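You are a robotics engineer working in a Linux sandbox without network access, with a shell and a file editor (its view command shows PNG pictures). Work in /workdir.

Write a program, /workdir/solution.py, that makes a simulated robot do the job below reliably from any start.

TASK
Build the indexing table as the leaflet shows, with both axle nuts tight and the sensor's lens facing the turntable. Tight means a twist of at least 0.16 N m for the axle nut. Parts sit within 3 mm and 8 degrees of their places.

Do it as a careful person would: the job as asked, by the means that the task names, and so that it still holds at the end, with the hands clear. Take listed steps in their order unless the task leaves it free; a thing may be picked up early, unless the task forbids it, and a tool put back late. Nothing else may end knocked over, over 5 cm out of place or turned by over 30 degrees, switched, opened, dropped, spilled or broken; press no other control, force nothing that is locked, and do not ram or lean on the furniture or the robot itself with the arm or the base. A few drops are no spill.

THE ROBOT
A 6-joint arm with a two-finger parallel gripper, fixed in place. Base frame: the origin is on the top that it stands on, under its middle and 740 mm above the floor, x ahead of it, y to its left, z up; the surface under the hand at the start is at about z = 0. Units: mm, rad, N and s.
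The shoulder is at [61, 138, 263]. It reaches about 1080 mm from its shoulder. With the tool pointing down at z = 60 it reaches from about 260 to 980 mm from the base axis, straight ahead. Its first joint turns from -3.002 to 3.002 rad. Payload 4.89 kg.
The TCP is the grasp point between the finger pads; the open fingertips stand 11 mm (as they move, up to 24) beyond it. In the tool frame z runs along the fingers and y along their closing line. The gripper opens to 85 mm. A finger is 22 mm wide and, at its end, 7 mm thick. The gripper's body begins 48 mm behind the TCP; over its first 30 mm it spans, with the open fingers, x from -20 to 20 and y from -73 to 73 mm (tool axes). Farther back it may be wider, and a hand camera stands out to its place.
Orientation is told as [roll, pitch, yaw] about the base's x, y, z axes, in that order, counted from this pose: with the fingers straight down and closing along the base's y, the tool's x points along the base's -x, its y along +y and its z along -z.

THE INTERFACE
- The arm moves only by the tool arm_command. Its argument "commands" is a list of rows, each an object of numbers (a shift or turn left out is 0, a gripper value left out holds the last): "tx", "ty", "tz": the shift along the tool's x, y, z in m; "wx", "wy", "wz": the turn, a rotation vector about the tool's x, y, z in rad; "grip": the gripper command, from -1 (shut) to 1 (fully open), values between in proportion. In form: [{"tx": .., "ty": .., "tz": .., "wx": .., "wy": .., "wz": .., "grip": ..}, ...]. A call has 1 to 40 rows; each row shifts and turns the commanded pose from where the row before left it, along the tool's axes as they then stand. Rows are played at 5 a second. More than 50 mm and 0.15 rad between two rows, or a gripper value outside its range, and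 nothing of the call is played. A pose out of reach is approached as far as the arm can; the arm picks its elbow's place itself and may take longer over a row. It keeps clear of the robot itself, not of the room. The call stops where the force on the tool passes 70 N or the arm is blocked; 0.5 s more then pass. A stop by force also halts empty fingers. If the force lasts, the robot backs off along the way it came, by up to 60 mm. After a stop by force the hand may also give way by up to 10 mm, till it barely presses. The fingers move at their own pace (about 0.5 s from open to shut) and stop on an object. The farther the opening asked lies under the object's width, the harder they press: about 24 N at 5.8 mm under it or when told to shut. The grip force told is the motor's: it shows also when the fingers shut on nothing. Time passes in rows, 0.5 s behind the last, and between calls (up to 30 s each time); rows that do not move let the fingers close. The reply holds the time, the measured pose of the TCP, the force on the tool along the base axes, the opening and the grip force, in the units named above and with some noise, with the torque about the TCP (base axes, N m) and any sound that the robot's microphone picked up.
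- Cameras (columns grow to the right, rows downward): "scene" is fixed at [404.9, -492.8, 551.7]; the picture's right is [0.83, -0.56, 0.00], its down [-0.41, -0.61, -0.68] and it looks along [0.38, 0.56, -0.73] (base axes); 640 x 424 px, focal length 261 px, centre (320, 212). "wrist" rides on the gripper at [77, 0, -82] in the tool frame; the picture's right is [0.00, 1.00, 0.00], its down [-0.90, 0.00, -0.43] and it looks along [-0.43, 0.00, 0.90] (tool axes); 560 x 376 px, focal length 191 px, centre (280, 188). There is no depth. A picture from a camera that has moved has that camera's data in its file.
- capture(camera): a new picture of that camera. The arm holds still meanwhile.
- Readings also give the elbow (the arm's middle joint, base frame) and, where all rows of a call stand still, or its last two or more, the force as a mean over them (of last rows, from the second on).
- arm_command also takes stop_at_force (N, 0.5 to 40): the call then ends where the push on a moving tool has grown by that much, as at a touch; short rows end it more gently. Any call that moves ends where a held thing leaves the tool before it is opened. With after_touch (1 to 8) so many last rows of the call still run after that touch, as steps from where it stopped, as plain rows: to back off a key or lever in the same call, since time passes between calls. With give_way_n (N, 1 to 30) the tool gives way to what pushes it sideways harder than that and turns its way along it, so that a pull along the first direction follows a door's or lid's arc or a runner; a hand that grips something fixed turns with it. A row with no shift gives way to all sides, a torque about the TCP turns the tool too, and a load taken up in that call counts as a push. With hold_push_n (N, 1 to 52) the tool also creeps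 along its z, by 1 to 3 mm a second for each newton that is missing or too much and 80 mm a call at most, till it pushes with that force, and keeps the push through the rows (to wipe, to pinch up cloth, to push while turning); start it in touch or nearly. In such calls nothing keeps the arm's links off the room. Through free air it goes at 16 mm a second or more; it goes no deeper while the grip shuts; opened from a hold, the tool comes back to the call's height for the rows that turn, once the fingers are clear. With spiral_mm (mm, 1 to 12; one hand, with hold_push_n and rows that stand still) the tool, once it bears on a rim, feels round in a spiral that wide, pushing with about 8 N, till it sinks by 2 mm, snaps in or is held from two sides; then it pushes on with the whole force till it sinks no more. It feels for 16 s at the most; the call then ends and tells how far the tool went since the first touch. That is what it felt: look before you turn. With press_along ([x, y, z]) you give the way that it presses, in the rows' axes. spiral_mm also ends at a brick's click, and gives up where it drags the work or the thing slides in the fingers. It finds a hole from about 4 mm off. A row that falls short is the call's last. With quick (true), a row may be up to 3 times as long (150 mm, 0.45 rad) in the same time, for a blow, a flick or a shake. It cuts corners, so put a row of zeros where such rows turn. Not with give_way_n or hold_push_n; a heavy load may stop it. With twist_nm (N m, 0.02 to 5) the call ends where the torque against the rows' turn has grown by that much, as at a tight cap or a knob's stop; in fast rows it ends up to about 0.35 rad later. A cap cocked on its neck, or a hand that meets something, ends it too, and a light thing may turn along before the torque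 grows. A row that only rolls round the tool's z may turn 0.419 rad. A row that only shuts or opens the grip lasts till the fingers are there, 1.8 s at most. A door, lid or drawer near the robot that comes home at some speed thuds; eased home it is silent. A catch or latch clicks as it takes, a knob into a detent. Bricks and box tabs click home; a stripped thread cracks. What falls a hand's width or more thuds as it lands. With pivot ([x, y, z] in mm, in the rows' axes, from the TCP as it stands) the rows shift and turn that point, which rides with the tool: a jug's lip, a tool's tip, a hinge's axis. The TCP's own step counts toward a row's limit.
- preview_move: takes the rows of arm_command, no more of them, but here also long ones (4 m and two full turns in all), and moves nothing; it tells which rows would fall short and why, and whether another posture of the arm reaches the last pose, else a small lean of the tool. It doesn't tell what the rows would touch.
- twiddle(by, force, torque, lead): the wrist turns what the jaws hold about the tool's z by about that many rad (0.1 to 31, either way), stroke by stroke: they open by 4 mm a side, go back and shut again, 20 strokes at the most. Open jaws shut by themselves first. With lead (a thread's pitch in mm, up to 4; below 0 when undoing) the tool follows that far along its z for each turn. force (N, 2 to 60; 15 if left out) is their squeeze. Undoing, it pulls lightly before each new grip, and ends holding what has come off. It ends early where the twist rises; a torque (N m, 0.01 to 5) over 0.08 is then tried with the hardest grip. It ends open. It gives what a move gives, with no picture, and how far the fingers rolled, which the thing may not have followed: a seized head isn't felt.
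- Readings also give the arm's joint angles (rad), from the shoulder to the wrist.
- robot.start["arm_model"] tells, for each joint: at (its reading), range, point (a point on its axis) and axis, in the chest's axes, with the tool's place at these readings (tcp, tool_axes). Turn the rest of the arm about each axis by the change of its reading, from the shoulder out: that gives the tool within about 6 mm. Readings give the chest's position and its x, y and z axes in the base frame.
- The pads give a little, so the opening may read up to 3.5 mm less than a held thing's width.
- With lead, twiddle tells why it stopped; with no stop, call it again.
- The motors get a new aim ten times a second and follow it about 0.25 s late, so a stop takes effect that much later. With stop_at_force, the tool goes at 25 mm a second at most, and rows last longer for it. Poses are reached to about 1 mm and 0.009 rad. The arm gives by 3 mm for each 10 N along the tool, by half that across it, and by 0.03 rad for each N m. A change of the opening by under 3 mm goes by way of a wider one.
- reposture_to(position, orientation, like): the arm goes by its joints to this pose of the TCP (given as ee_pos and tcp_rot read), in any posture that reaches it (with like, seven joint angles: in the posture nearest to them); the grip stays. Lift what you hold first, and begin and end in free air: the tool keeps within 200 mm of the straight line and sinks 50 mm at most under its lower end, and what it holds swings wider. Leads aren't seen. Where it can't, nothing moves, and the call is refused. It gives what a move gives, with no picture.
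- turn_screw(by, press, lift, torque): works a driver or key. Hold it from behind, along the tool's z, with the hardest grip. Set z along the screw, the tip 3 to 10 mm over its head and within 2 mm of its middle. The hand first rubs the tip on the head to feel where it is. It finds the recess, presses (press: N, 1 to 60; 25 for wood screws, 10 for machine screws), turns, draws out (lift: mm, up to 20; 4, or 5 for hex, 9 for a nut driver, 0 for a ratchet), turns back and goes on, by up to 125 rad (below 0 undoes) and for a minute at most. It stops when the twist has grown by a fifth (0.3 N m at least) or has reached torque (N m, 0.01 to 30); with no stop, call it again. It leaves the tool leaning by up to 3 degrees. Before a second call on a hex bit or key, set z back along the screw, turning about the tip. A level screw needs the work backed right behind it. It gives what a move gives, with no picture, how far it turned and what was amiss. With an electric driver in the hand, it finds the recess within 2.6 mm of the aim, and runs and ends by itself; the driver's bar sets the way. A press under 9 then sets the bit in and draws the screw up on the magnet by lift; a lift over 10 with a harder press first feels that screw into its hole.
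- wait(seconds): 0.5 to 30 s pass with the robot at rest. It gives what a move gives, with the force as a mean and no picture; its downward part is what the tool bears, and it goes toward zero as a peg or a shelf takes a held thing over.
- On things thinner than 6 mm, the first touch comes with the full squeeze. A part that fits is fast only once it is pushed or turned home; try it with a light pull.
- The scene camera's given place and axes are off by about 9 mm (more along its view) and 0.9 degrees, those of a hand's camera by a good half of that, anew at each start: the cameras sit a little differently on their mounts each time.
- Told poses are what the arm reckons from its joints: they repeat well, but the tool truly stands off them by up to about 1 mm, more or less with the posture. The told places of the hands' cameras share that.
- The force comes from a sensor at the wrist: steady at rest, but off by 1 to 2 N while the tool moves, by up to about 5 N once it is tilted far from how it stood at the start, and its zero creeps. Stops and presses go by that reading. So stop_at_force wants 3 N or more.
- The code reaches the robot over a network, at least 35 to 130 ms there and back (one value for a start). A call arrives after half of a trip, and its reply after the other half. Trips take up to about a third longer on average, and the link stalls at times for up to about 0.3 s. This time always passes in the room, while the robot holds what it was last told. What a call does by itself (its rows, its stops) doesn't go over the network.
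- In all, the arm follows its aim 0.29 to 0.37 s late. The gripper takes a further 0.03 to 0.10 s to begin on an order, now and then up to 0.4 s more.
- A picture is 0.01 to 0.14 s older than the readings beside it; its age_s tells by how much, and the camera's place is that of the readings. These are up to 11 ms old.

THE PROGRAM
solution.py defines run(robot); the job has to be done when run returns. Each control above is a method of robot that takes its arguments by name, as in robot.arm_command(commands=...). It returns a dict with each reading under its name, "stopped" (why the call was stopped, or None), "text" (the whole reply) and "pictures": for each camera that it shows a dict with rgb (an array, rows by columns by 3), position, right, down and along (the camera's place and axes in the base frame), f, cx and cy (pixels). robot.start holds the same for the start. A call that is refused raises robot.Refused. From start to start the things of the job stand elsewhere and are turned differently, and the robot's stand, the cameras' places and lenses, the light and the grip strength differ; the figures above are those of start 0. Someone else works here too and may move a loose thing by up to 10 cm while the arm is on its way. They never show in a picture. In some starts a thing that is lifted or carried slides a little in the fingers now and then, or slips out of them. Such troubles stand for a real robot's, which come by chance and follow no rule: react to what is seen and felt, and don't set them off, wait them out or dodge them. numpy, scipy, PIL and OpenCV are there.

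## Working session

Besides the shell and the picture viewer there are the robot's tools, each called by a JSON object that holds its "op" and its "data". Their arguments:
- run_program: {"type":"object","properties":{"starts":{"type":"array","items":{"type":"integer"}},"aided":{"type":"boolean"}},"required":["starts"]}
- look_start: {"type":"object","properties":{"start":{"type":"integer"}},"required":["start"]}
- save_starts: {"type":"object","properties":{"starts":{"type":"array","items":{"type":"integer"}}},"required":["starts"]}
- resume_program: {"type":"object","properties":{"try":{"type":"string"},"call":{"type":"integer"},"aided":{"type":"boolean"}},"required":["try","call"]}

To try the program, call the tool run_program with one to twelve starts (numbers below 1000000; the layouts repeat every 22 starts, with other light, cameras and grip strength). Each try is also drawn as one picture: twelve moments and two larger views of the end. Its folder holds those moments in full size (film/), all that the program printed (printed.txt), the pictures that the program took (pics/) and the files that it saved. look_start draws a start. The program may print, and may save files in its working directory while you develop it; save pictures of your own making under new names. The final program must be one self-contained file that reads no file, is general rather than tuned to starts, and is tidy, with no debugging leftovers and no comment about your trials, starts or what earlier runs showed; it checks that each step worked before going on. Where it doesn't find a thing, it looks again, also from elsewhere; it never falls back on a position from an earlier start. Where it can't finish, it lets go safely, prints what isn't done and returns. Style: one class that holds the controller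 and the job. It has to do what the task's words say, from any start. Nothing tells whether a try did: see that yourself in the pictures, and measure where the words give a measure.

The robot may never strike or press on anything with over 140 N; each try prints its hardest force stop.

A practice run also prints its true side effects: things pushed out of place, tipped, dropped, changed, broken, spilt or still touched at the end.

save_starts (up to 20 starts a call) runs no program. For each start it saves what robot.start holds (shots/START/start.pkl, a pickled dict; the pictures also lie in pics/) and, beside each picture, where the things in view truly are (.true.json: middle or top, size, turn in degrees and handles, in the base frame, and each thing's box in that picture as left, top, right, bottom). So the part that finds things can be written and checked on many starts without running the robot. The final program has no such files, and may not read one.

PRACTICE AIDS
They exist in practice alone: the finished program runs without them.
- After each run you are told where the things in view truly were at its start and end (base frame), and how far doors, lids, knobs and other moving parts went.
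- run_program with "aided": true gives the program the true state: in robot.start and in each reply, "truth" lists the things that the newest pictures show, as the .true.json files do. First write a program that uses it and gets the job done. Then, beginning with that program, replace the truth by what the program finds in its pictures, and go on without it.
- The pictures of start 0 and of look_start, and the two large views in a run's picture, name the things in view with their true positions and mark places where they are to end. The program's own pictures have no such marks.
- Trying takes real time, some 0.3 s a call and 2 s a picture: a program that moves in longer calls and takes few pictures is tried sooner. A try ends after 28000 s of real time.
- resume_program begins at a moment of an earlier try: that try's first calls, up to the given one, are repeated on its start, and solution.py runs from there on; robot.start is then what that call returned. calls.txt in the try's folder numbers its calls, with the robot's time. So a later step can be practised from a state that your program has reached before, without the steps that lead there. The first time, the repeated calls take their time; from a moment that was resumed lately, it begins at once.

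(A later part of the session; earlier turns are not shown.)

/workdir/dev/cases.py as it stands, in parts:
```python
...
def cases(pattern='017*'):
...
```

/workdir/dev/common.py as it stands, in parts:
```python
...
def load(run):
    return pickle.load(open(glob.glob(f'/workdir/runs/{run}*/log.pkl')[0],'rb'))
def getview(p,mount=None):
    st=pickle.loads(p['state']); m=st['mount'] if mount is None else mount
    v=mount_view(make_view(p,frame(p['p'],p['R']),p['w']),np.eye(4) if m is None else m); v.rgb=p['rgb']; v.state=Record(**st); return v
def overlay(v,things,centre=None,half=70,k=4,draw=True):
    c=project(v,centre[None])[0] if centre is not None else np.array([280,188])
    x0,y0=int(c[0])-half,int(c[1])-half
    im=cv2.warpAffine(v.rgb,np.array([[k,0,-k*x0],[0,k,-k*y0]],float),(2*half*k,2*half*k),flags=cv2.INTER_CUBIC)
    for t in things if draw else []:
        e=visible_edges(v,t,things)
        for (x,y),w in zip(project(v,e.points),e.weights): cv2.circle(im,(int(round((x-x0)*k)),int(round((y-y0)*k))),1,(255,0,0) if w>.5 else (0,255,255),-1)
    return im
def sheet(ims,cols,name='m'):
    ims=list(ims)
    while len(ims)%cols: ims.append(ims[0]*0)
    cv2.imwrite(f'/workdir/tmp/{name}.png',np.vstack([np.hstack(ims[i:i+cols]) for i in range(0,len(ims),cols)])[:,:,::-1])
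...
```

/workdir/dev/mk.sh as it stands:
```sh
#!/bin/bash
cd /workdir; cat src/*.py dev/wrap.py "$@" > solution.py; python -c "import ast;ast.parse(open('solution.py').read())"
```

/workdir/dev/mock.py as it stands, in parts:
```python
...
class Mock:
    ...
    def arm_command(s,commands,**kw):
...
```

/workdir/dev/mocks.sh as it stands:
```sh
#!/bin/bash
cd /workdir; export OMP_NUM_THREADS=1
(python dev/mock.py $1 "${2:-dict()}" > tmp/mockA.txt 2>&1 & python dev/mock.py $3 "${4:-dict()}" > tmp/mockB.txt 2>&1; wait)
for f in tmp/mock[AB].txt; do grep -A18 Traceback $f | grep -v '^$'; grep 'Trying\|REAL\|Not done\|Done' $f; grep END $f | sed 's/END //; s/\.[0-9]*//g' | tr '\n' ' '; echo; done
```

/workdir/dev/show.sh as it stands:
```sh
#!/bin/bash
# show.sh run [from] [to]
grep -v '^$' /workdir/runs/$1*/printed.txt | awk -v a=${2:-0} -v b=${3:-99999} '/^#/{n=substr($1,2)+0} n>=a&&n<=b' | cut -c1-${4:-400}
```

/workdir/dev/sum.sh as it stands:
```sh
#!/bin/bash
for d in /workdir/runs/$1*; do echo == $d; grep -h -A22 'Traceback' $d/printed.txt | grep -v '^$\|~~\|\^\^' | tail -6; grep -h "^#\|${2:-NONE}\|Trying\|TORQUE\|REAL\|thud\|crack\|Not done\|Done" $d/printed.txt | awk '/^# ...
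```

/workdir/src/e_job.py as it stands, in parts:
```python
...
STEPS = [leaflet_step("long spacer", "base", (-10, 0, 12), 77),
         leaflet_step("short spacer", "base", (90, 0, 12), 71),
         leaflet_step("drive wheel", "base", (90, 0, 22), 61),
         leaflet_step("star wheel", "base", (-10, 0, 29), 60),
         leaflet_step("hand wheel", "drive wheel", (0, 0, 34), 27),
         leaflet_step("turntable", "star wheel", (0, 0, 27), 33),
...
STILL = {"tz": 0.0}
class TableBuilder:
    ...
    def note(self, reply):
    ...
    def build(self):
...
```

```bash
cd /workdir && cat > dev/x_slip.py <<'E'
def DEVMAIN(job):
    # practice only: lets go of some parts on the way, to exercise the recovery
    seed=int(abs(job.tool[0,3]*10+job.robot.start['pictures']['wrist']['f']*1000))%100000; rng=np.random.default_rng(seed)
    w=np.array([2,2,3,3,2,3,2,2,1,1,1,1,2.]); todo=set(rng.choice(13,3,replace=False,p=w/w.sum()).tolist()); print('EXP slips',[STEPS[i].kind for i in sorted(todo)])
    place,play=job.place,job.play; armed=[]
    def myplace(step):
        i=[s is step for s in STEPS].index(True)
        if i in todo: todo.remove(i); armed.append(step.kind)
        try: place(step)
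        finally: armed.clear()
    def myplay(rows,**o):
        if armed and len(rows)>7:
            k=int(rng.integers(2,len(rows)-2)); print('EXP slip',armed.pop(),k,'of',len(rows))
            rows=[dict(r) for r in rows[:k+2]]; rows[k]['grip']=(job.opening+5)/42.5-1
            job.robot.arm_command(commands=rows); r=job.robot.arm_command(commands=[{'grip':-1},STILL]); r['stopped']='slip'
            return job.note(r) and False
        return play(rows,**o)
    job.place,job.play,job.tighten=myplace,myplay,lambda s:None
    job.build()
E
dev/mk.sh && dev/mocks.sh 3 "{}" 8 "{}" 2>&1 | grep -v "^base" ; dev/mk.sh dev/x_slip.py
```

```text
Done: the indexing table is built.
REAL 43.99938106536865 calls 292
Done: the indexing table is built.
REAL 44.471556663513184 calls 275
```

{"op": "run_program", "data": {"starts": [26,33,34,35,36,37,38,39], "aided": true}}

```text
start 26: the program ran to its end; ended at 321 s after 148 calls; force stops 0; side effects: none; picture: runs/022_start26/film.png
truly, at the start (base frame, mm): indexer base middle [218.0, 498.0, 45.0], turned 87.0 degrees; short spacer middle [416.0, 687.0, 5.0], turned -168.0 degrees; long spacer middle [249.0, 668.0, 9.0], turned -32.0 degrees; drive wheel middle [119.0, 835.0, 24.0], turned 16.0 degrees; star wheel middle [335.0, 219.0, 23.0], turned 101.0 degrees; turntable middle [129.0, 226.0, 10.0], turned 111.0 degrees; hand wheel middle [326.0, 775.0, 7.0], turned -142.0 degrees; workpiece nest middle [402.0, 447.0, 8.0], turned -99.0 degrees; workpiece nest middle [351.0, 542.0, 8.0], turned -168.0 degrees; workpiece nest middle [101.0, 687.0, 8.0], turned -179.0 degrees; workpiece nest middle [431.0, 527.0, 8.0], turned -141.0 degrees; optical sensor middle [65.0, 445.0,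 14.0], turned -86.0 degrees; axle nut middle [289.0, 892.0, 7.0], turned -8.0 degrees; axle nut middle [339.0, 611.0, 7.0], turned 40.0 degrees; leaflet middle [-80.0, 503.0, 133.0], turned 90.0 degrees
truly, at the end (base frame, mm): indexer base middle [218.0, 498.0, 45.0], turned 87.0 degrees; short spacer middle [222.0, 588.0, 17.0], turned -141.0 degrees; long spacer middle [217.0, 487.0, 21.0], turned -94.0 degrees; drive wheel middle [218.0, 681.0, 27.0], turned 58.0 degrees; star wheel middle [335.0, 219.0, 23.0], turned 101.0 degrees; turntable middle [129.0, 226.0, 10.0], turned 111.0 degrees; hand wheel middle [326.0, 775.0, 7.0], turned -142.0 degrees; workpiece nest middle [402.0, 447.0, 8.0], turned -99.0 degrees; workpiece nest middle [351.0, 542.0, 8.0], turned -168.0 degrees; workpiece nest middle [101.0, 687.0, 8.0], turned -179.0 degrees; workpiece nest middle [431.0, 527.0, 8.0], turned -141.0 degrees; optical sensor middle [65.0, 445.0, 14.0], turned -86.0 degrees; axle nut middle [289.0, 892.0, 7.0], turned -8.0 degrees; leaflet middle [-80.0, 503.0, 133.0], turned 90.0 degrees

start 33: the program ran to its end; ended at 742 s after 406 calls; force stops 0; side effects: none; picture: runs/022_start33/film.png
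truly, at the start (base frame, mm): indexer base middle [172.0, 485.0, 45.0], turned 91.0 degrees; short spacer middle [301.0, 521.0, 5.0], turned -172.0 degrees; long spacer middle [72.0, 636.0, 9.0], turned 97.0 degrees; drive wheel middle [204.0, 757.0, 24.0], turned -177.0 degrees; star wheel middle [365.0, 253.0, 23.0], turned 101.0 degrees; turntable middle [120.0, 214.0, 10.0], turned 98.0 degrees; hand wheel middle [231.0, 877.0, 7.0], turned 30.0 degrees; workpiece nest middle [419.0, 392.0, 8.0], turned 179.0 degrees; workpiece nest middle [320.0, 598.0, 8.0], turned -149.0 degrees; workpiece nest middle [332.0, 457.0, 8.0], turned 113.0 degrees; workpiece nest middle [395.0, 726.0, 8.0], turned 156.0 degrees; optical sensor middle [52.0, 522.0, 14.0], turned 131.0 degrees; axle nut middle [152.0, 863.0, 7.0], turned -143.0 degrees; axle nut middle [327.0, 696.0, 7.0], turned -144.0 degrees; leaflet middle [-103.0, 504.0, 133.0], turned 95.0 degrees
truly, at the end (base frame, mm): indexer base middle [172.0, 485.0, 45.0], turned 91.0 degrees; drive wheel middle [171.0, 587.0, 46.0], turned 91.0 degrees; star wheel middle [172.0, 475.0, 52.0], turned -89.0 degrees; turntable middle [173.0, 475.0, 66.0], turned 90.0 degrees; hand wheel middle [172.0, 575.0, 63.0], turned 91.0 degrees; workpiece nest middle [173.0, 425.0, 70.0], turned -115.0 degrees; workpiece nest middle [172.0, 526.0, 70.0], turned -133.0 degrees; workpiece nest middle [222.0, 476.0, 70.0], turned 114.0 degrees; workpiece nest middle [122.0, 475.0, 70.0], turned 127.0 degrees; optical sensor middle [173.0, 375.0, 76.0], turned 90.0 degrees; axle nut middle [171.0, 575.0, 86.0], turned -157.0 degrees; axle nut middle [172.0, 475.0, 92.0], turned -143.0 degrees; leaflet middle [-103.0, 504.0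, 133.0], turned 95.0 degrees

start 34: the program ran to its end; ended at 645 s after 361 calls; force stops 0; side effects: none; picture: runs/022_start34/film.png
truly, at the start (base frame, mm): indexer base middle [480.0, 95.0, 45.0], turned 0.0 degrees; short spacer middle [727.0, -37.0, 5.0], turned -50.0 degrees; long spacer middle [711.0, -98.0, 9.0], turned 173.0 degrees; drive wheel middle [773.0, 126.0, 24.0], turned 11.0 degrees; star wheel middle [229.0, -24.0, 23.0], turned 7.0 degrees; turntable middle [232.0, 158.0, 10.0], turned 10.0 degrees; hand wheel middle [657.0, -44.0, 7.0], turned -178.0 degrees; workpiece nest middle [398.0, -42.0, 8.0], turned 30.0 degrees; workpiece nest middle [289.0, -137.0, 8.0], turned -106.0 degrees; workpiece nest middle [505.0, -110.0, 8.0], turned 142.0 degrees; workpiece nest middle [505.0, 239.0, 8.0], turned -103.0 degrees; optical sensor middle [430.0, 204.0, 14.0], turned 75.0 degrees; axle nut middle [649.0, 30.0, 7.0], turned 142.0 degrees; axle nut middle [505.0, -36.0, 7.0], turned 149.0 degrees
truly, at the end (base frame, mm): indexer base middle [480.0, 95.0, 45.0], turned 0.0 degrees; drive wheel middle [582.0, 95.0, 46.0], turned 0.0 degrees; star wheel middle [470.0, 95.0, 52.0], turned 0.0 degrees; turntable middle [470.0, 95.0, 66.0], turned 1.0 degrees; hand wheel middle [571.0, 95.0, 63.0], turned -180.0 degrees; workpiece nest middle [469.0, 145.0, 70.0], turned 16.0 degrees; workpiece nest middle [421.0, 94.0, 70.0], turned -179.0 degrees; workpiece nest middle [471.0, 45.0, 70.0], turned 158.0 degrees; workpiece nest middle [521.0, 96.0, 70.0], turned -132.0 degrees; optical sensor middle [370.0, 95.0, 76.0], turned 0.0 degrees; axle nut middle [570.0, 95.0, 86.0], turned 157.0 degrees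; axle nut middle [470.0, 95.0, 92.0], turned 179.0 degrees; leaflet middle [479.0, 394.0, 133.0], turned 1.0 degrees

start 35: the program ran to its end; ended at 588 s after 347 calls; force stops 0; side effects: none; picture: runs/022_start35/film.png
truly, at the start (base frame, mm): indexer base middle [480.0, 45.0, 45.0], turned 0.0 degrees; short spacer middle [828.0, -8.0, 5.0], turned 51.0 degrees; long spacer middle [742.0, -110.0, 9.0], turned 37.0 degrees; drive wheel middle [814.0, 109.0, 24.0], turned 26.0 degrees; star wheel middle [205.0, -87.0, 23.0], turned 17.0 degrees; turntable middle [219.0, 108.0, 10.0], turned 21.0 degrees; hand wheel middle [889.0, -122.0, 7.0], turned -29.0 degrees; workpiece nest middle [441.0, -92.0, 8.0], turned 69.0 degrees; workpiece nest middle [361.0, -164.0, 8.0], turned 150.0 degrees; workpiece nest middle [673.0, 34.0, 8.0], turned -79.0 degrees; workpiece nest middle [548.0, -159.0, 8.0], turned 69.0 degrees; optical sensor middle [463.0, 158.0, 14.0], turned 21.0 degrees; axle nut middle [642.0, -69.0, 7.0], turned -109.0 degrees; axle nut middle [586.0, -75.0, 7.0], turned 58.0 degrees
truly, at the end (base frame, mm): indexer base middle [480.0, 45.0, 45.0], turned 0.0 degrees; drive wheel middle [582.0, 45.0, 46.0], turned 0.0 degrees; star wheel middle [470.0, 45.0, 52.0], turned 0.0 degrees; turntable middle [470.0, 46.0, 66.0], turned -1.0 degrees; hand wheel middle [570.0, 46.0, 63.0], turned 0.0 degrees; workpiece nest middle [520.0, 45.0, 70.0], turned 113.0 degrees; workpiece nest middle [469.0, -4.0, 70.0], turned 165.0 degrees; workpiece nest middle [420.0, 46.0, 70.0], turned -50.0 degrees; workpiece nest middle [471.0, 96.0, 70.0], turned 68.0 degrees; optical sensor middle [370.0, 45.0, 76.0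], turned -1.0 degrees; axle nut middle [570.0, 45.0, 86.0], turned -125.0 degrees; axle nut middle [470.0, 45.0, 92.0], turned 73.0 degrees; leaflet middle [492.0, 355.0, 133.0], turned -2.0 degrees

start 36: the program ran to its end; ended at 469 s after 207 calls; force stops 0; side effects: none; picture: runs/022_start36/film.png
truly, at the start (base frame, mm): indexer base middle [480.0, -5.0, 45.0], turned 0.0 degrees; short spacer middle [711.0, -188.0, 5.0], turned -134.0 degrees; long spacer middle [618.0, -148.0, 9.0], turned -20.0 degrees; drive wheel middle [784.0, 66.0, 24.0], turned 76.0 degrees; star wheel middle [246.0, -101.0, 23.0], turned 31.0 degrees; turntable middle [220.0, 85.0, 10.0], turned 8.0 degrees; hand wheel middle [912.0, 40.0, 7.0], turned -150.0 degrees; workpiece nest middle [389.0, -137.0, 8.0], turned -169.0 degrees; workpiece nest middle [405.0, 133.0, 8.0], turned 38.0 degrees; workpiece nest middle [373.0, -223.0, 8.0], turned -90.0 degrees; workpiece nest middle [547.0, 118.0, 8.0], turned -180.0 degrees; optical sensor middle [654.0, 75.0, 14.0], turned 161.0 degrees; axle nut middle [517.0, -144.0, 7.0], turned -68.0 degrees; axle nut middle [839.0, -194.0, 7.0], turned -165.0 degrees
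truly, at the end (base frame, mm): indexer base middle [480.0, -5.0, 45.0], turned 0.0 degrees; short spacer middle [570.0, -5.0, 17.0], turned -118.0 degrees; long spacer middle [470.0, -5.0, 21.0], turned -5.0 degrees; drive wheel middle [661.0, 0.0, 27.0], turned -7.0 degrees; star wheel middle [246.0, -101.0, 23.0], turned 31.0 degrees; turntable middle [220.0, 85.0, 10.0], turned 8.0 degrees; hand wheel middle [912.0, 40.0, 7.0], turned -150.0 degrees; workpiece nest middle [389.0, -137.0, 8.0], turned -169.0 degrees; workpiece nest middle [405.0, 133.0, 8.0], turned 38.0 degrees; workpiece nest middle [373.0, -223.0, 8.0], turned -90.0 degrees; workpiece nest middle [547.0, 118.0, 8.0], turned -180.0 degrees; optical sensor middle [663.0, 95.0, 14.0], turned 179.0 degrees; axle nut middle [517.0, -144.0, 7.0], turned -68.0 degrees; axle nut middle [839.0, -194.0, 7.0], turned -165.0 degrees; leaflet middle [513.0, 297.0, 133.0], turned 2.0 degrees

start 37: the program ran to its end; ended at 857 s after 386 calls; force stops 2, the hardest at 79 N; side effects: none; picture: runs/022_start37/film.png
truly, at the start (base frame, mm): indexer base middle [200.0, 482.0, 45.0], turned 88.0 degrees; short spacer middle [320.0, 612.0, 5.0], turned 177.0 degrees; long spacer middle [408.0, 687.0, 9.0], turned -91.0 degrees; drive wheel middle [88.0, 737.0, 24.0], turned -81.0 degrees; star wheel middle [325.0, 227.0, 23.0], turned 93.0 degrees; turntable middle [134.0, 208.0, 10.0], turned 108.0 degrees; hand wheel middle [222.0, 912.0, 7.0], turned 154.0 degrees; workpiece nest middle [381.0, 548.0, 8.0], turned -116.0 degrees; workpiece nest middle [384.0, 409.0, 8.0], turned 99.0 degrees; workpiece nest middle [329.0, 680.0, 8.0], turned 8.0 degrees; workpiece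 nest middle [435.0, 327.0, 8.0], turned 107.0 degrees; optical sensor middle [30.0, 384.0, 14.0], turned 161.0 degrees; axle nut middle [270.0, 835.0, 7.0], turned 114.0 degrees; axle nut middle [338.0, 792.0, 7.0], turned 19.0 degrees
truly, at the end (base frame, mm): indexer base middle [212.0, 467.0, 45.0], turned 94.0 degrees; drive wheel middle [205.0, 569.0, 45.0], turned 93.0 degrees; turntable middle [214.0, 457.0, 66.0], turned 94.0 degrees; hand wheel middle [206.0, 557.0, 63.0], turned -179.0 degrees; workpiece nest middle [381.0, 548.0, 8.0], turned -116.0 degrees; workpiece nest middle [384.0, 409.0, 8.0], turned 99.0 degrees; workpiece nest middle [329.0, 680.0, 8.0], turned 8.0 degrees; workpiece nest middle [435.0, 327.0, 8.0], turned 107.0 degrees; axle nut middle [199.0, 613.0, 38.0], turned 141.0 degrees; axle nut middle [213.0, 458.0, 92.0], turned 23.0 degrees

start 38: the program ran to its end; ended at 708 s after 400 calls; force stops 0; side effects: none; picture: runs/022_start38/film.png
truly, at the start (base frame, mm): indexer base middle [200.0, 509.0, 45.0], turned 90.0 degrees; short spacer middle [136.0, 887.0, 5.0], turned -59.0 degrees; long spacer middle [300.0, 730.0, 9.0], turned 151.0 degrees; drive wheel middle [131.0, 751.0, 24.0], turned -119.0 degrees; star wheel middle [341.0, 253.0, 23.0], turned 91.0 degrees; turntable middle [123.0, 205.0, 10.0], turned 96.0 degrees; hand wheel middle [315.0, 898.0, 7.0], turned 103.0 degrees; workpiece nest middle [332.0, 380.0, 8.0], turned 162.0 degrees; workpiece nest middle [333.0, 575.0, 8.0], turned -39.0 degrees; workpiece nest middle [75.0, 536.0, 8.0], turned -65.0 degrees; workpiece nest middle [412.0, 543.0, 8.0], turned 102.0 degrees; optical sensor middle [208.0, 325.0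, 14.0], turned -112.0 degrees; axle nut middle [400.0, 842.0, 7.0], turned 160.0 degrees; axle nut middle [383.0, 787.0, 7.0], turned 2.0 degrees; leaflet middle [-115.0, 463.0, 133.0], turned 88.0 degrees
truly, at the end (base frame, mm): indexer base middle [200.0, 509.0, 45.0], turned 90.0 degrees; drive wheel middle [200.0, 611.0, 46.0], turned 90.0 degrees; turntable middle [200.0, 499.0, 66.0], turned 90.0 degrees; hand wheel middle [200.0, 599.0, 63.0], turned 90.0 degrees; workpiece nest middle [200.0, 449.0, 70.0], turned -168.0 degrees; workpiece nest middle [200.0, 549.0, 70.0], turned -23.0 degrees; workpiece nest middle [150.0, 499.0, 70.0], turned -18.0 degrees; workpiece nest middle [250.0, 499.0, 70.0], turned 102.0 degrees; optical sensor middle [199.0, 399.0, 76.0], turned 90.0 degrees; axle nut middle [200.0, 499.0, 92.0], turned 2.0 degrees; leaflet middle [-115.0, 463.0, 133.0], turned 88.0 degrees

start 39: the program ran to its end; ended at 650 s after 355 calls; force stops 0; side effects: none; picture: runs/022_start39/film.png
truly, at the start (base frame, mm): indexer base middle [91.0, 490.0, 45.0], turned 90.0 degrees; short spacer middle [308.0, 634.0, 5.0], turned 0.0 degrees; long spacer middle [-32.0, 583.0, 9.0], turned -62.0 degrees; drive wheel middle [40.0, 778.0, 24.0], turned -72.0 degrees; star wheel middle [260.0, 192.0, 23.0], turned 84.0 degrees; turntable middle [40.0, 220.0, 10.0], turned 114.0 degrees; hand wheel middle [231.0, 848.0, 7.0], turned 105.0 degrees; workpiece nest middle [286.0, 305.0, 8.0], turned -174.0 degrees; workpiece nest middle [248.0, 401.0, 8.0], turned -98.0 degrees; workpiece nest middle [261.0, 701.0, 8.0], turned 78.0 degrees; workpiece nest middle [308.0, 516.0, 8.0], turned -91.0 degrees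; optical sensor middle [-34.0, 410.0, 14.0], turned 101.0 degrees; axle nut middle [182.0, 762.0, 7.0], turned 47.0 degrees; axle nut middle [235.0, 538.0, 7.0], turned -145.0 degrees
truly, at the end (base frame, mm): indexer base middle [91.0, 490.0, 45.0], turned 90.0 degrees; drive wheel middle [91.0, 592.0, 46.0], turned 91.0 degrees; turntable middle [91.0, 480.0, 66.0], turned 91.0 degrees; hand wheel middle [90.0, 581.0, 63.0], turned 91.0 degrees; workpiece nest middle [92.0, 430.0, 70.0], turned -143.0 degrees; workpiece nest middle [141.0, 481.0, 70.0], turned -128.0 degrees; workpiece nest middle [41.0, 479.0, 70.0], turned 49.0 degrees; workpiece nest middle [90.0, 530.0, 70.0], turned -30.0 degrees; optical sensor middle [92.0, 380.0, 76.0], turned 90.0 degrees; axle nut middle [91.0, 580.0, 86.0], turned 49.0 degrees; axle nut middle [91.0, 480.0, 92.0], turned 91.0 degrees; leaflet middle [-186.0, 480.0, 133.0], turned 86.0 degrees
```

```bash
cd /workdir; dev/sum.sh 022 'EXP slip \|FIT inspect' | grep -v "REAL\|TEXT\|slipped out" | sed 's/ d\[.*\] dy[-0-9.]*//'
```

```text
== /workdir/runs/022_start26
#61 Trying again: the drive wheel is no longer where it was.
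#70 EXP slip drive wheel 7 of 14
#89     FIT inspect drive wheel q0.56 n502 [211.54 670.81 -0.78 y57.4 t0.0] TRUE [211.96 671.33 -2.00 y58.0 t0.0] 3
#92 Trying again: the drive wheel is no longer where it was.
#109     FIT inspect drive wheel q0.56 n504 [211.32 670.72 -0.77 y57.3 t0.0] TRUE [211.96 671.33 -2.00 y58.0 t0.0] 3
#112 Trying again: the drive wheel is no longer where it was.
#115 Trying again: the drive wheel is no longer where it was.
#118 Trying again: the drive wheel is no longer where it was.
#121 Trying again: the drive wheel is no longer where it was.
#124 Trying again: the drive wheel is no longer where it was.
#141     FIT inspect drive wheel q0.54 n504 [211.49 670.73 -0.78 y57.4 t0.0] TRUE [211.96 671.33 -2.00 y58.0 t0.0] 3
#144 Trying again: the drive wheel is no longer where it was.
#147 Not done: drive wheel, star wheel, hand wheel, turntable, nut, nut, nest, nest, nest, nest, sensor, because the drive wheel is no longer where it was.
== /workdir/runs/022_start33
#70 EXP slip drive wheel 12 of 17
#89     FIT inspect drive wheel q0.88 n504 [235.57 589.74 12.71 y115.4 t3.5] TRUE [235.82 589.67 8.00 y115.0 t0.0] 4
#120     FIT inspect drive wheel q0.89 n507 [208.03 756.81 0.02 y44.1 t0.0] TRUE [207.80 756.08 0.00 y44.0 t0.0] 0
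#146 EXP slip star wheel 13 of 16
#165     FIT inspect star wheel q0.91 n521 [246.86 462.63 12.09 y-75.5 t9.2] TRUE [250.00 462.00 -1.00 y-165.0 t0.0] 10
#195     FIT inspect star wheel q0.94 n523 [208.22 757.15 0.06 y-99.0 t0.0] TRUE [207.00 757.00 0.00 y-99.0 t0.0] 0
#221 EXP slip hand wheel 9 of 14
#240     FIT inspect hand wheel q0.94 n257 [201.27 651.16 -0.08 y-128.2 t0.0] TRUE [200.00 651.00 0.00 y52.0 t0.0] 180
#405 Done: the indexing table is built.
== /workdir/runs/022_start34
#30 EXP slip long spacer 10 of 15
#49     FIT inspect long spacer q0.96 n212 [526.60 67.64 10.31 y-90.0 t0.1] TRUE [526.00 68.00 12.00 y-179.0 t0.0] 0
#77 EXP slip short spacer 3 of 12
#96     FIT inspect short spacer q0.96 n213 [709.74 -57.62 -1.14 y31.3 t0.0] TRUE [709.00 -58.00 0.00 y-5.0 t0.0] 180
#157 EXP slip hand wheel 3 of 11
#176     FIT inspect hand wheel q0.97 n253 [658.15 -41.34 -1.07 y-5.3 t0.0] TRUE [658.00 -41.00 0.00 y175.0 t0.0] 0
#316 Trying again: the nest needs another grip.
#360 Done: the indexing table is built.
== /workdir/runs/022_start35
#100 EXP slip star wheel 10 of 14
#119     FIT inspect star wheel q0.93 n531 [453.93 -13.00 10.86 y87.8 t0.2] TRUE [454.00 -13.00 12.00 y-2.0 t0.0] 0
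#202 EXP slip nut 3 of 10
#221     FIT inspect nut q0.91 n186 [686.35 69.83 -1.51 y-180.0 t0.0] TRUE [687.00 70.00 0.00 y-125.0 t0.0] 0
#324 Trying again: the sensor needs another grip.
#346 Done: the indexing table is built.
== /workdir/runs/022_start36
#66 EXP slip drive wheel 11 of 15
#85     FIT inspect drive wheel q0.52 n490 [649.32 0.68 -0.35 y-7.0 t0.0] TRUE [649.68 1.39 -1.00 y-7.0 t0.0] 3
#88 Trying again: the drive wheel is no longer where it was.
#105     FIT inspect drive wheel q0.51 n490 [649.40 0.72 -0.36 y-6.9 t0.0] TRUE [649.68 1.39 -1.00 y-7.0 t0.0] 3
#111 Trying again: the drive wheel is not between the fingers.
#117 Trying again: the drive wheel is not between the fingers.
#120 Trying again: the drive wheel is no longer where it was.
#137     FIT inspect drive wheel q0.51 n491 [649.25 0.57 -0.36 y-6.9 t0.0] TRUE [649.68 1.39 -1.00 y-7.0 t0.0] 3
#140 Trying again: the drive wheel is no longer where it was.
#157     FIT inspect drive wheel q0.52 n491 [649.32 0.62 -0.38 y-6.8 t0.0] TRUE [649.68 1.39 -1.00 y-7.0 t0.0] 3
#160 Trying again: the drive wheel is no longer where it was.
#177     FIT inspect drive wheel q0.52 n491 [649.15 0.73 -0.37 y-6.9 t0.0] TRUE [649.68 1.39 -1.00 y-7.0 t0.0] 3
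#183 Trying again: the drive wheel is not between the fingers.
#186 Trying again: the drive wheel is no longer where it was.
#203     FIT inspect drive wheel q0.52 n491 [649.24 0.60 -0.38 y-6.9 t0.0] TRUE [649.68 1.39 -1.00 y-7.0 t0.0] 3
#206 Not done: drive wheel, star wheel, hand wheel, turntable, nut, nut, nest, nest, nest, nest, sensor, because the drive wheel is no longer where it was.
== /workdir/runs/022_start37
#102 EXP slip hand wheel 6 of 15
#121     FIT inspect hand wheel q0.96 n253 [224.43 822.84 -0.56 y159.1 t0.0] TRUE [225.00 823.00 0.00 y159.0 t0.0] 0
#148 EXP slip turntable 3 of 12
#167     FIT inspect turntable q0.92 n721 [148.65 247.98 -0.55 y-161.0 t0.0] TRUE [149.00 248.00 0.00 y108.0 t0.0] 0
#213 EXP slip nut 9 of 13
#232     FIT inspect nut q0.31 n300 [399.61 561.53 13.70 y-55.6 t90.0] TRUE [205.00 634.00 20.00 y145.0 t0.0] 47
#240     FIT inspect nut q0.31 n331 [336.39 686.30 13.73 y-140.3 t90.0] TRUE [205.00 634.00 20.00 y145.0 t0.0] 47
#248     FIT inspect nut q0.30 n299 [406.64 403.50 13.70 y-158.2 t90.0] TRUE [200.00 472.00 85.00 y17.0 t0.0] 0
#259 Trying again: the arm did not get to its goal.
#276     FIT inspect nut q0.48 n322 [18.84 674.23 13.70 y-161.3 t90.0] TRUE [205.00 634.00 20.00 y145.0 t0.0] 47
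#282 Trying again: the arm did not get to its goal.
#293 Trying again: the arm did not get to its goal.
#296 Trying again: something is in the way of the fingers at the hand wheel.
#299 Trying again: something is in the way of the fingers at the hand wheel.
#302 Trying again: something is in the way of the fingers at the hand wheel.
#322 Trying again: the arm did not get to its goal.
#348     FIT inspect nut q0.43 n286 [-24.44 803.63 13.68 y80.6 t90.0] TRUE [199.00 613.00 21.00 y141.0 t0.0] 37
#356     FIT inspect nut q0.34 n311 [401.08 559.76 13.64 y-149.3 t90.0] TRUE [199.00 613.00 21.00 y141.0 t0.0] 37
#358 Trying again: the arm did not get to its goal.
#375     FIT inspect nut q0.44 n280 [-24.40 802.47 13.67 y159.8 t90.0] TRUE [199.00 613.00 21.00 y141.0 t0.0] 37
#383     FIT inspect nut q0.31 n310 [402.61 553.82 13.63 y32.9 t90.0] TRUE [199.00 613.00 21.00 y141.0 t0.0] 37
#385 Not done: nut, nest, nest, nest, nest, sensor, because the arm did not get to its goal.
== /workdir/runs/022_start38
#30 EXP slip long spacer 6 of 13
#49     FIT inspect long spacer q0.52 n238 [260.45 723.00 10.38 y-129.0 t90.0] TRUE [260.00 715.00 -4.00 y-180.0 t0.0] 90
#79     FIT inspect long spacer q0.98 n200 [263.80 712.02 -0.58 y110.3 t0.0] TRUE [264.00 712.00 0.00 y21.0 t0.0] 0
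#185 EXP slip turntable 2 of 13
#204     FIT inspect turntable q0.94 n712 [131.22 230.90 -0.46 y-172.2 t0.0] TRUE [131.00 231.00 0.00 y97.0 t0.0] 0
#269 EXP slip nest 4 of 10
#288     FIT inspect nest q0.88 n358 [106.04 516.66 -0.17 y171.6 t0.0] TRUE [106.00 517.00 0.00 y-56.0 t0.0] 0
#379 Trying again: the sensor is not between the fingers.
#382 Trying again: the sensor is no longer where it was.
#399 Done: the indexing table is built.
== /workdir/runs/022_start39
#69 EXP slip drive wheel 20 of 26
#88     FIT inspect drive wheel q0.91 n503 [25.81 605.16 10.77 y44.3 t0.1] TRUE [26.80 606.08 12.00 y44.0 t0.0] 0
#136 EXP slip hand wheel 11 of 14
#155     FIT inspect hand wheel q0.88 n242 [90.24 580.07 54.66 y1.1 t0.5] TRUE [91.00 580.00 56.00 y91.0 t0.0] 0
#205 EXP slip nut 3 of 10
#224     FIT inspect nut q0.92 n187 [188.51 586.35 -1.42 y-180.0 t0.0] TRUE [189.00 586.00 0.00 y-164.0 t0.0] 0
#354 Done: the indexing table is built.
```

```bash
cd /workdir && dev/show.sh 022_start37 248 296 210 | grep -v "still_there\|PIC\|see_built star\|see_built turn\|grip<over"; ls runs/022_start37/film
```

```text
    FIT inspect nut q0.30 n299 [406.64 403.50 13.70 y-158.2 t90.0] d[ 34.99 -10.34  14.19] dy-158.2 TRUE [200.00 472.00 85.00 y17.0 t0.0] 0
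      axis [-0.98  0.22  0.  ]
#249 t509 myplay<follow<travel n19  p[243.0, 655.5, 240.8] r[0.005, 0.3, 0.399] F[-0.2, -0.9, -0.7] M-0.05 w85.0 g0.0 
#252 t512 myplay<follow<travel n7  p[290.3, 828.7, 240.0] r[-0.002, -0.002, 0.4] F[0.1, -0.4, 0.2] M-0.01 w85.0 g0.1 
#254 t515 myplay<follow<travel n11  p[194.0, 482.2, 240.9] r[0.004, 0.299, 0.398] F[-0.2, -0.6, -0.2] M-0.03 w85.0 g0.1 
#256 t518 myplay<follow<travel n7  p[148.4, 318.4, 239.6] r[0.0, 0.602, 0.398] F[-0.5, -0.6, -0.5] M-0.04 w85.0 g0.1 
    FIT see_built base q0.82 n882 [199.69 481.73 -0.50 y88.0 t0.0] d[ 0.04 -0.12 -0.01] dy-0.0 TRUE [200.00 482.00 0.00 y88.0 t0.0] 0
    FIT see_built drive wheel q0.82 n150 [202.94 571.50 21.50 y88.0 t0.0] d[ 0.03 -0.17 -0.  ] dy0.2 TRUE [203.60 571.61 21.00 y88.0 t0.0] 1
    FIT see_built hand wheel q0.85 n128 [203.03 571.92 55.50 y177.6 t0.0] d[0.12 0.25 0.  ] dy0.1 TRUE [203.00 572.00 56.00 y178.0 t0.0] 1
    DETECT []
#258 t524 myplay<follow<travel n19  p[-131.6, 815.4, 154.2] r[-0.018, 0.004, 0.333] F[20.3, 2.6, 40.8] M0.84 w79.2 g0.1 
#259 t526 myplay<go<follow n12 {'stop_at_force': 7.0} p[-136.0, 815.3, 172.6] r[-0.005, -0.007, 0.321] F[1.1, 1.5, 4.2] M0.03 w85.0 g0.0 stopped in row 11: the force on the tool changed by as much as was ask
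Trying again: the arm did not get to its goal.
#260 t530 myplay<follow<travel n14  p[242.6, 652.8, 236.3] r[0.002, 0.302, 1.3] F[-0.1, -0.4, -0.1] M-0.01 w85.0 g0.0 
#263 t533 myplay<follow<travel n7  p[290.1, 828.3, 240.3] r[0.0, 0.0, 1.3] F[-0.5, -0.5, 0.0] M-0.01 w85.0 g0.0 
#265 t536 myplay<follow<travel n11  p[194.6, 482.7, 239.5] r[0.002, 0.297, 1.299] F[0.0, -0.2, -0.2] M-0.01 w85.0 g0.1 
#267 t539 myplay<follow<travel n7  p[148.4, 318.0, 240.2] r[0.004, 0.599, 1.299] F[0.3, -0.3, -0.5] M-0.04 w85.0 g0.0 
    FIT see_built base q0.73 n849 [199.87 481.84 -0.50 y88.0 t0.0] d[ 0.17  0.11 -0.  ] dy0.0 TRUE [200.00 482.00 0.00 y88.0 t0.0] 0
    FIT see_built drive wheel q0.78 n153 [202.93 571.58 21.50 y87.9 t0.0] d[-0.14 -0.2  -0.  ] dy-0.1 TRUE [203.60 571.61 21.00 y88.0 t0.0] 1
    FIT see_built hand wheel q0.84 n121 [203.07 571.91 55.50 y177.7 t0.0] d[0.01 0.12 0.  ] dy0.0 TRUE [203.00 572.00 56.00 y178.0 t0.0] 1
    DETECT []
#269 t543 myplay<follow<travel n13  p[11.8, 634.7, 130.4] r[-0.003, 0.002, 0.147] F[0.4, -0.5, 0.6] M0.0 w85.0 g0.0 
#271 t547 myplay<follow<travel n15  p[12.2, 636.1, 132.0] r[0.0, 0.101, 1.653] F[1.6, -0.2, 2.8] M-0.01 w86.2 g1.0 
#273 t550 myplay<follow<travel n7  p[4.9, 735.4, 130.3] r[-0.002, 0.499, 1.644] F[0.4, -0.5, -0.4] M-0.01 w85.0 g0.1 
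#275 t554 myplay<follow<travel n16  p[12.0, 636.0, 131.1] r[-0.003, -0.003, 3.141] F[-0.2, -0.5, 0.5] M0.0 w85.0 g0.0 
    FIT inspect nut q0.48 n322 [18.84 674.23 13.70 y-161.3 t90.0] d[ 6.97 38.39 14.21] dy-161.3 TRUE [205.00 634.00 20.00 y145.0 t0.0] 47
      axis [-0.96 -0.27  0.  ]
#277 t567 myplay<follow<travel n25  p[-140.8, 880.3, 131.3] r[-0.002, 0.0, 0.295] F[0.3, -0.5, 0.0] M-0.01 w85.0 g0.0 
#279 t571 myplay<follow<travel n15  p[-133.6, 856.1, 130.7] r[0.002, 0.098, 1.794] F[0.2, -0.4, 0.2] M0.01 w85.0 g0.1 
#281 t573 myplay<follow<travel n7  p[-115.4, 759.6, 154.7] r[0.0, 0.499, 1.789] F[-14.2, 29.0, 43.0] M-0.17 w85.0 g0.1 
#282 t576 myplay<go<follow n13 {'stop_at_force': 7.0} p[-113.7, 766.3, 153.4] r[0.002, 0.496, 1.794] F[0.5, -0.5, -0.1] M-0.01 w85.0 g0.0 
    TEXT moment: [0.08, 0.09, -0.01] | out of reach, approached as far as the arm can: row 8 (row 8: joint 3 at its end (1 is at the shoulder); short by 4.0 mm and 0.0 rad) | joints allow a turn about the tool'
Trying again: the arm did not get to its goal.
#283 t579 myplay<follow<travel n14  p[241.5, 655.8, 240.3] r[0.0, 0.3, 1.3] F[0.0, 0.8, 0.1] M-0.04 w85.0 g0.3 
#286 t583 myplay<follow<travel n7  p[291.2, 828.1, 239.9] r[0.002, 0.002, 1.302] F[0.1, -0.5, 0.3] M0.0 w85.0 g0.1 
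#288 t586 myplay<follow<travel n11  p[193.4, 482.7, 239.8] r[-0.002, 0.298, 1.3] F[0.2, -0.4, -0.5] M-0.01 w85.0 g0.0 
#290 t588 myplay<follow<travel n7  p[148.4, 318.1, 240.5] r[0.002, 0.599, 1.299] F[0.7, -0.5, -0.5] M-0.07 w85.0 g0.0 
    FIT see_built base q0.21 n847 [200.73 478.39 -0.50 y87.9 t0.0] d[ 0.87 -3.45  0.  ] dy-0.1 TRUE [212.00 467.00 0.00 y94.0 t0.0] 0
    FIT see_built base q0.73 n848 [212.43 467.31 -0.51 y94.0 t0.0] d[ 12.57 -14.53  -0.01] dy6.0 TRUE [212.00 467.00 0.00 y94.0 t0.0] 0
    FIT see_built drive wheel q0.59 n166 [206.16 557.25 21.49 y93.7 t0.0] d[-0.04  0.15  0.  ] dy-0.2 TRUE [206.35 556.93 21.00 y118.0 t0.0] 1
    FIT see_built drive wheel q0.77 n165 [206.21 557.08 21.49 y117.6 t0.0] d[ 0.02 -0.01  0.  ] dy23.7 TRUE [206.35 556.93 21.00 y118.0 t0.0] 1
    FIT see_built hand wheel q0.58 n123 [205.93 557.40 55.49 y-175.8 t0.0] d[-0.27  0.31  0.  ] dy0.5 TRUE [206.00 558.00 56.00 y-151.0 t0.0] 1
    FIT see_built hand wheel q0.88 n128 [205.71 557.71 55.49 y-151.6 t0.0] d[-0.48  0.61  0.  ] dy24.7 TRUE [206.00 558.00 56.00 y-151.0 t0.0] 1
    DETECT [('sensor', '[31.36 272.97 -0.51 y165.7 t0.0]')]
#292 t623 myplay<follow<travel n19  p[-121.8, 822.8, 155.7] r[-0.019, 0.003, 0.321] F[24.7, 0.5, 43.4] M0.95 w79.6 g0.1 
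#293 t625 myplay<go<follow n13 {'stop_at_force': 7.0} p[-129.1, 823.9, 169.3] r[-0.002, -0.002, 0.306] F[1.1, 3.2, 5.7] M0.05 w84.2 g0.1 stopped in row 10: the force on the tool changed by as much as was ask
Trying again: the arm did not get to its goal.
#294 t629 myplay<follow<travel n15  p[207.0, 554.6, 136.7] r[-0.002, 0.0, 1.845] F[0.0, -0.2, 0.3] M0.0 w85.0 g0.2 
#295 t630 myplay<grip<square_up n2  p[206.9, 554.6, 136.6] r[-0.002, 0.0, 1.845] F[0.1, -0.4, 0.3] M0.0 w52.3 g0.1 
#296 t634 myplay<go<square_up n17 {'stop_at_force': 7.0} p[206.5, 558.9, 82.1] r[-0.002, 0.0, 1.845] F[1.8, 0.7, 0.8] M0.0 w52.3 g0.0 stopped in row 17: the force on the tool changed by as much as was ask
Trying again: something is in the way of the fingers at the hand wheel.
00_0s.png
01_25s.png
02_65s.png
03_108s.png
04_148s.png
05_195s.png
06_247s.png
07_306s.png
08_406s.png
09_543s.png
10_693s.png
11_857s.png
```

View /workdir/runs/022_start37/film.png

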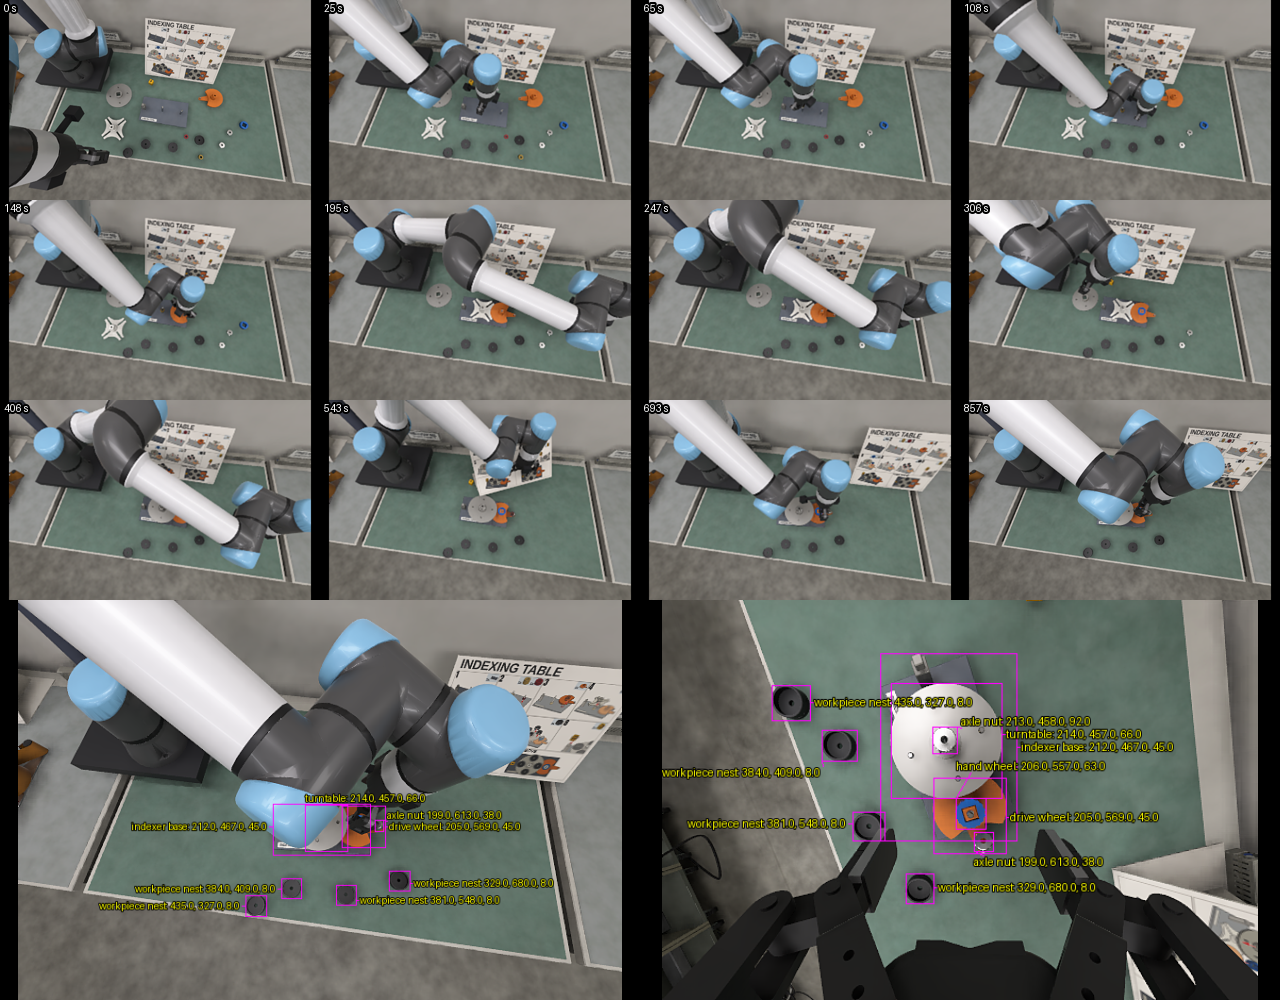

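```bash
cd /workdir && cat > tmp/dw.py <<'E'
exec(open('/workdir/dev/common.py').read())
C=pickle.load(open('/workdir/tmp/cases.pkl','rb')); ims=[]
print([(i,c.tilt) for i,c in enumerate(C) if c.kind=='drive wheel'])
c=max((c for c in C if c.kind=='drive wheel'),key=lambda c:c.tilt)
for p in c.close: ims.append(overlay(getview(p),[],c.at+0.,half=70,k=2))
L=load('022_start26')
for p in [p for p in L if 'inspect' in p['name']][:4]: ims.append(overlay(getview(p),[],np.array([215,675,10.]),half=70,k=2))
sheet(ims,4)
E
python tmp/dw.py; python - <<'E'
import cv2,glob,numpy as np,json
out=[]
for s in range(0,28):
    for f in glob.glob(f'/workdir/shots/{s}/pics/*scene*.true.json'):
        T=json.load(open(f)); T=T['things'] if isinstance(T,dict) else T
        for t in T:
            if t['name']=='drive wheel':
                b=[v for k,v in t.items() if 'box' in k][0]; out.append(((b[2]-b[0]),f,b))
out.sort(reverse=True); ims=[]
for w,f,b in out[:4]:
    im=cv2.imread(f.replace('.true.json','.png')); cx,cy=int((b[0]+b[2])/2),int((b[1]+b[3])/2)
    ims.append(cv2.resize(cv2.getRectSubPix(im,(70,70),(cx,cy)),(280,280),interpolation=cv2.INTER_CUBIC))
m=cv2.imread('/workdir/tmp/m.png'); cv2.imwrite('/workdir/tmp/m.png',np.vstack([m,np.hstack(ims)]))
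E
```

```text
[(0, 0.0), (14, 4.0), (19, 4.0), (27, 2.0), (40, 18.0), (63, 15.0)]
```

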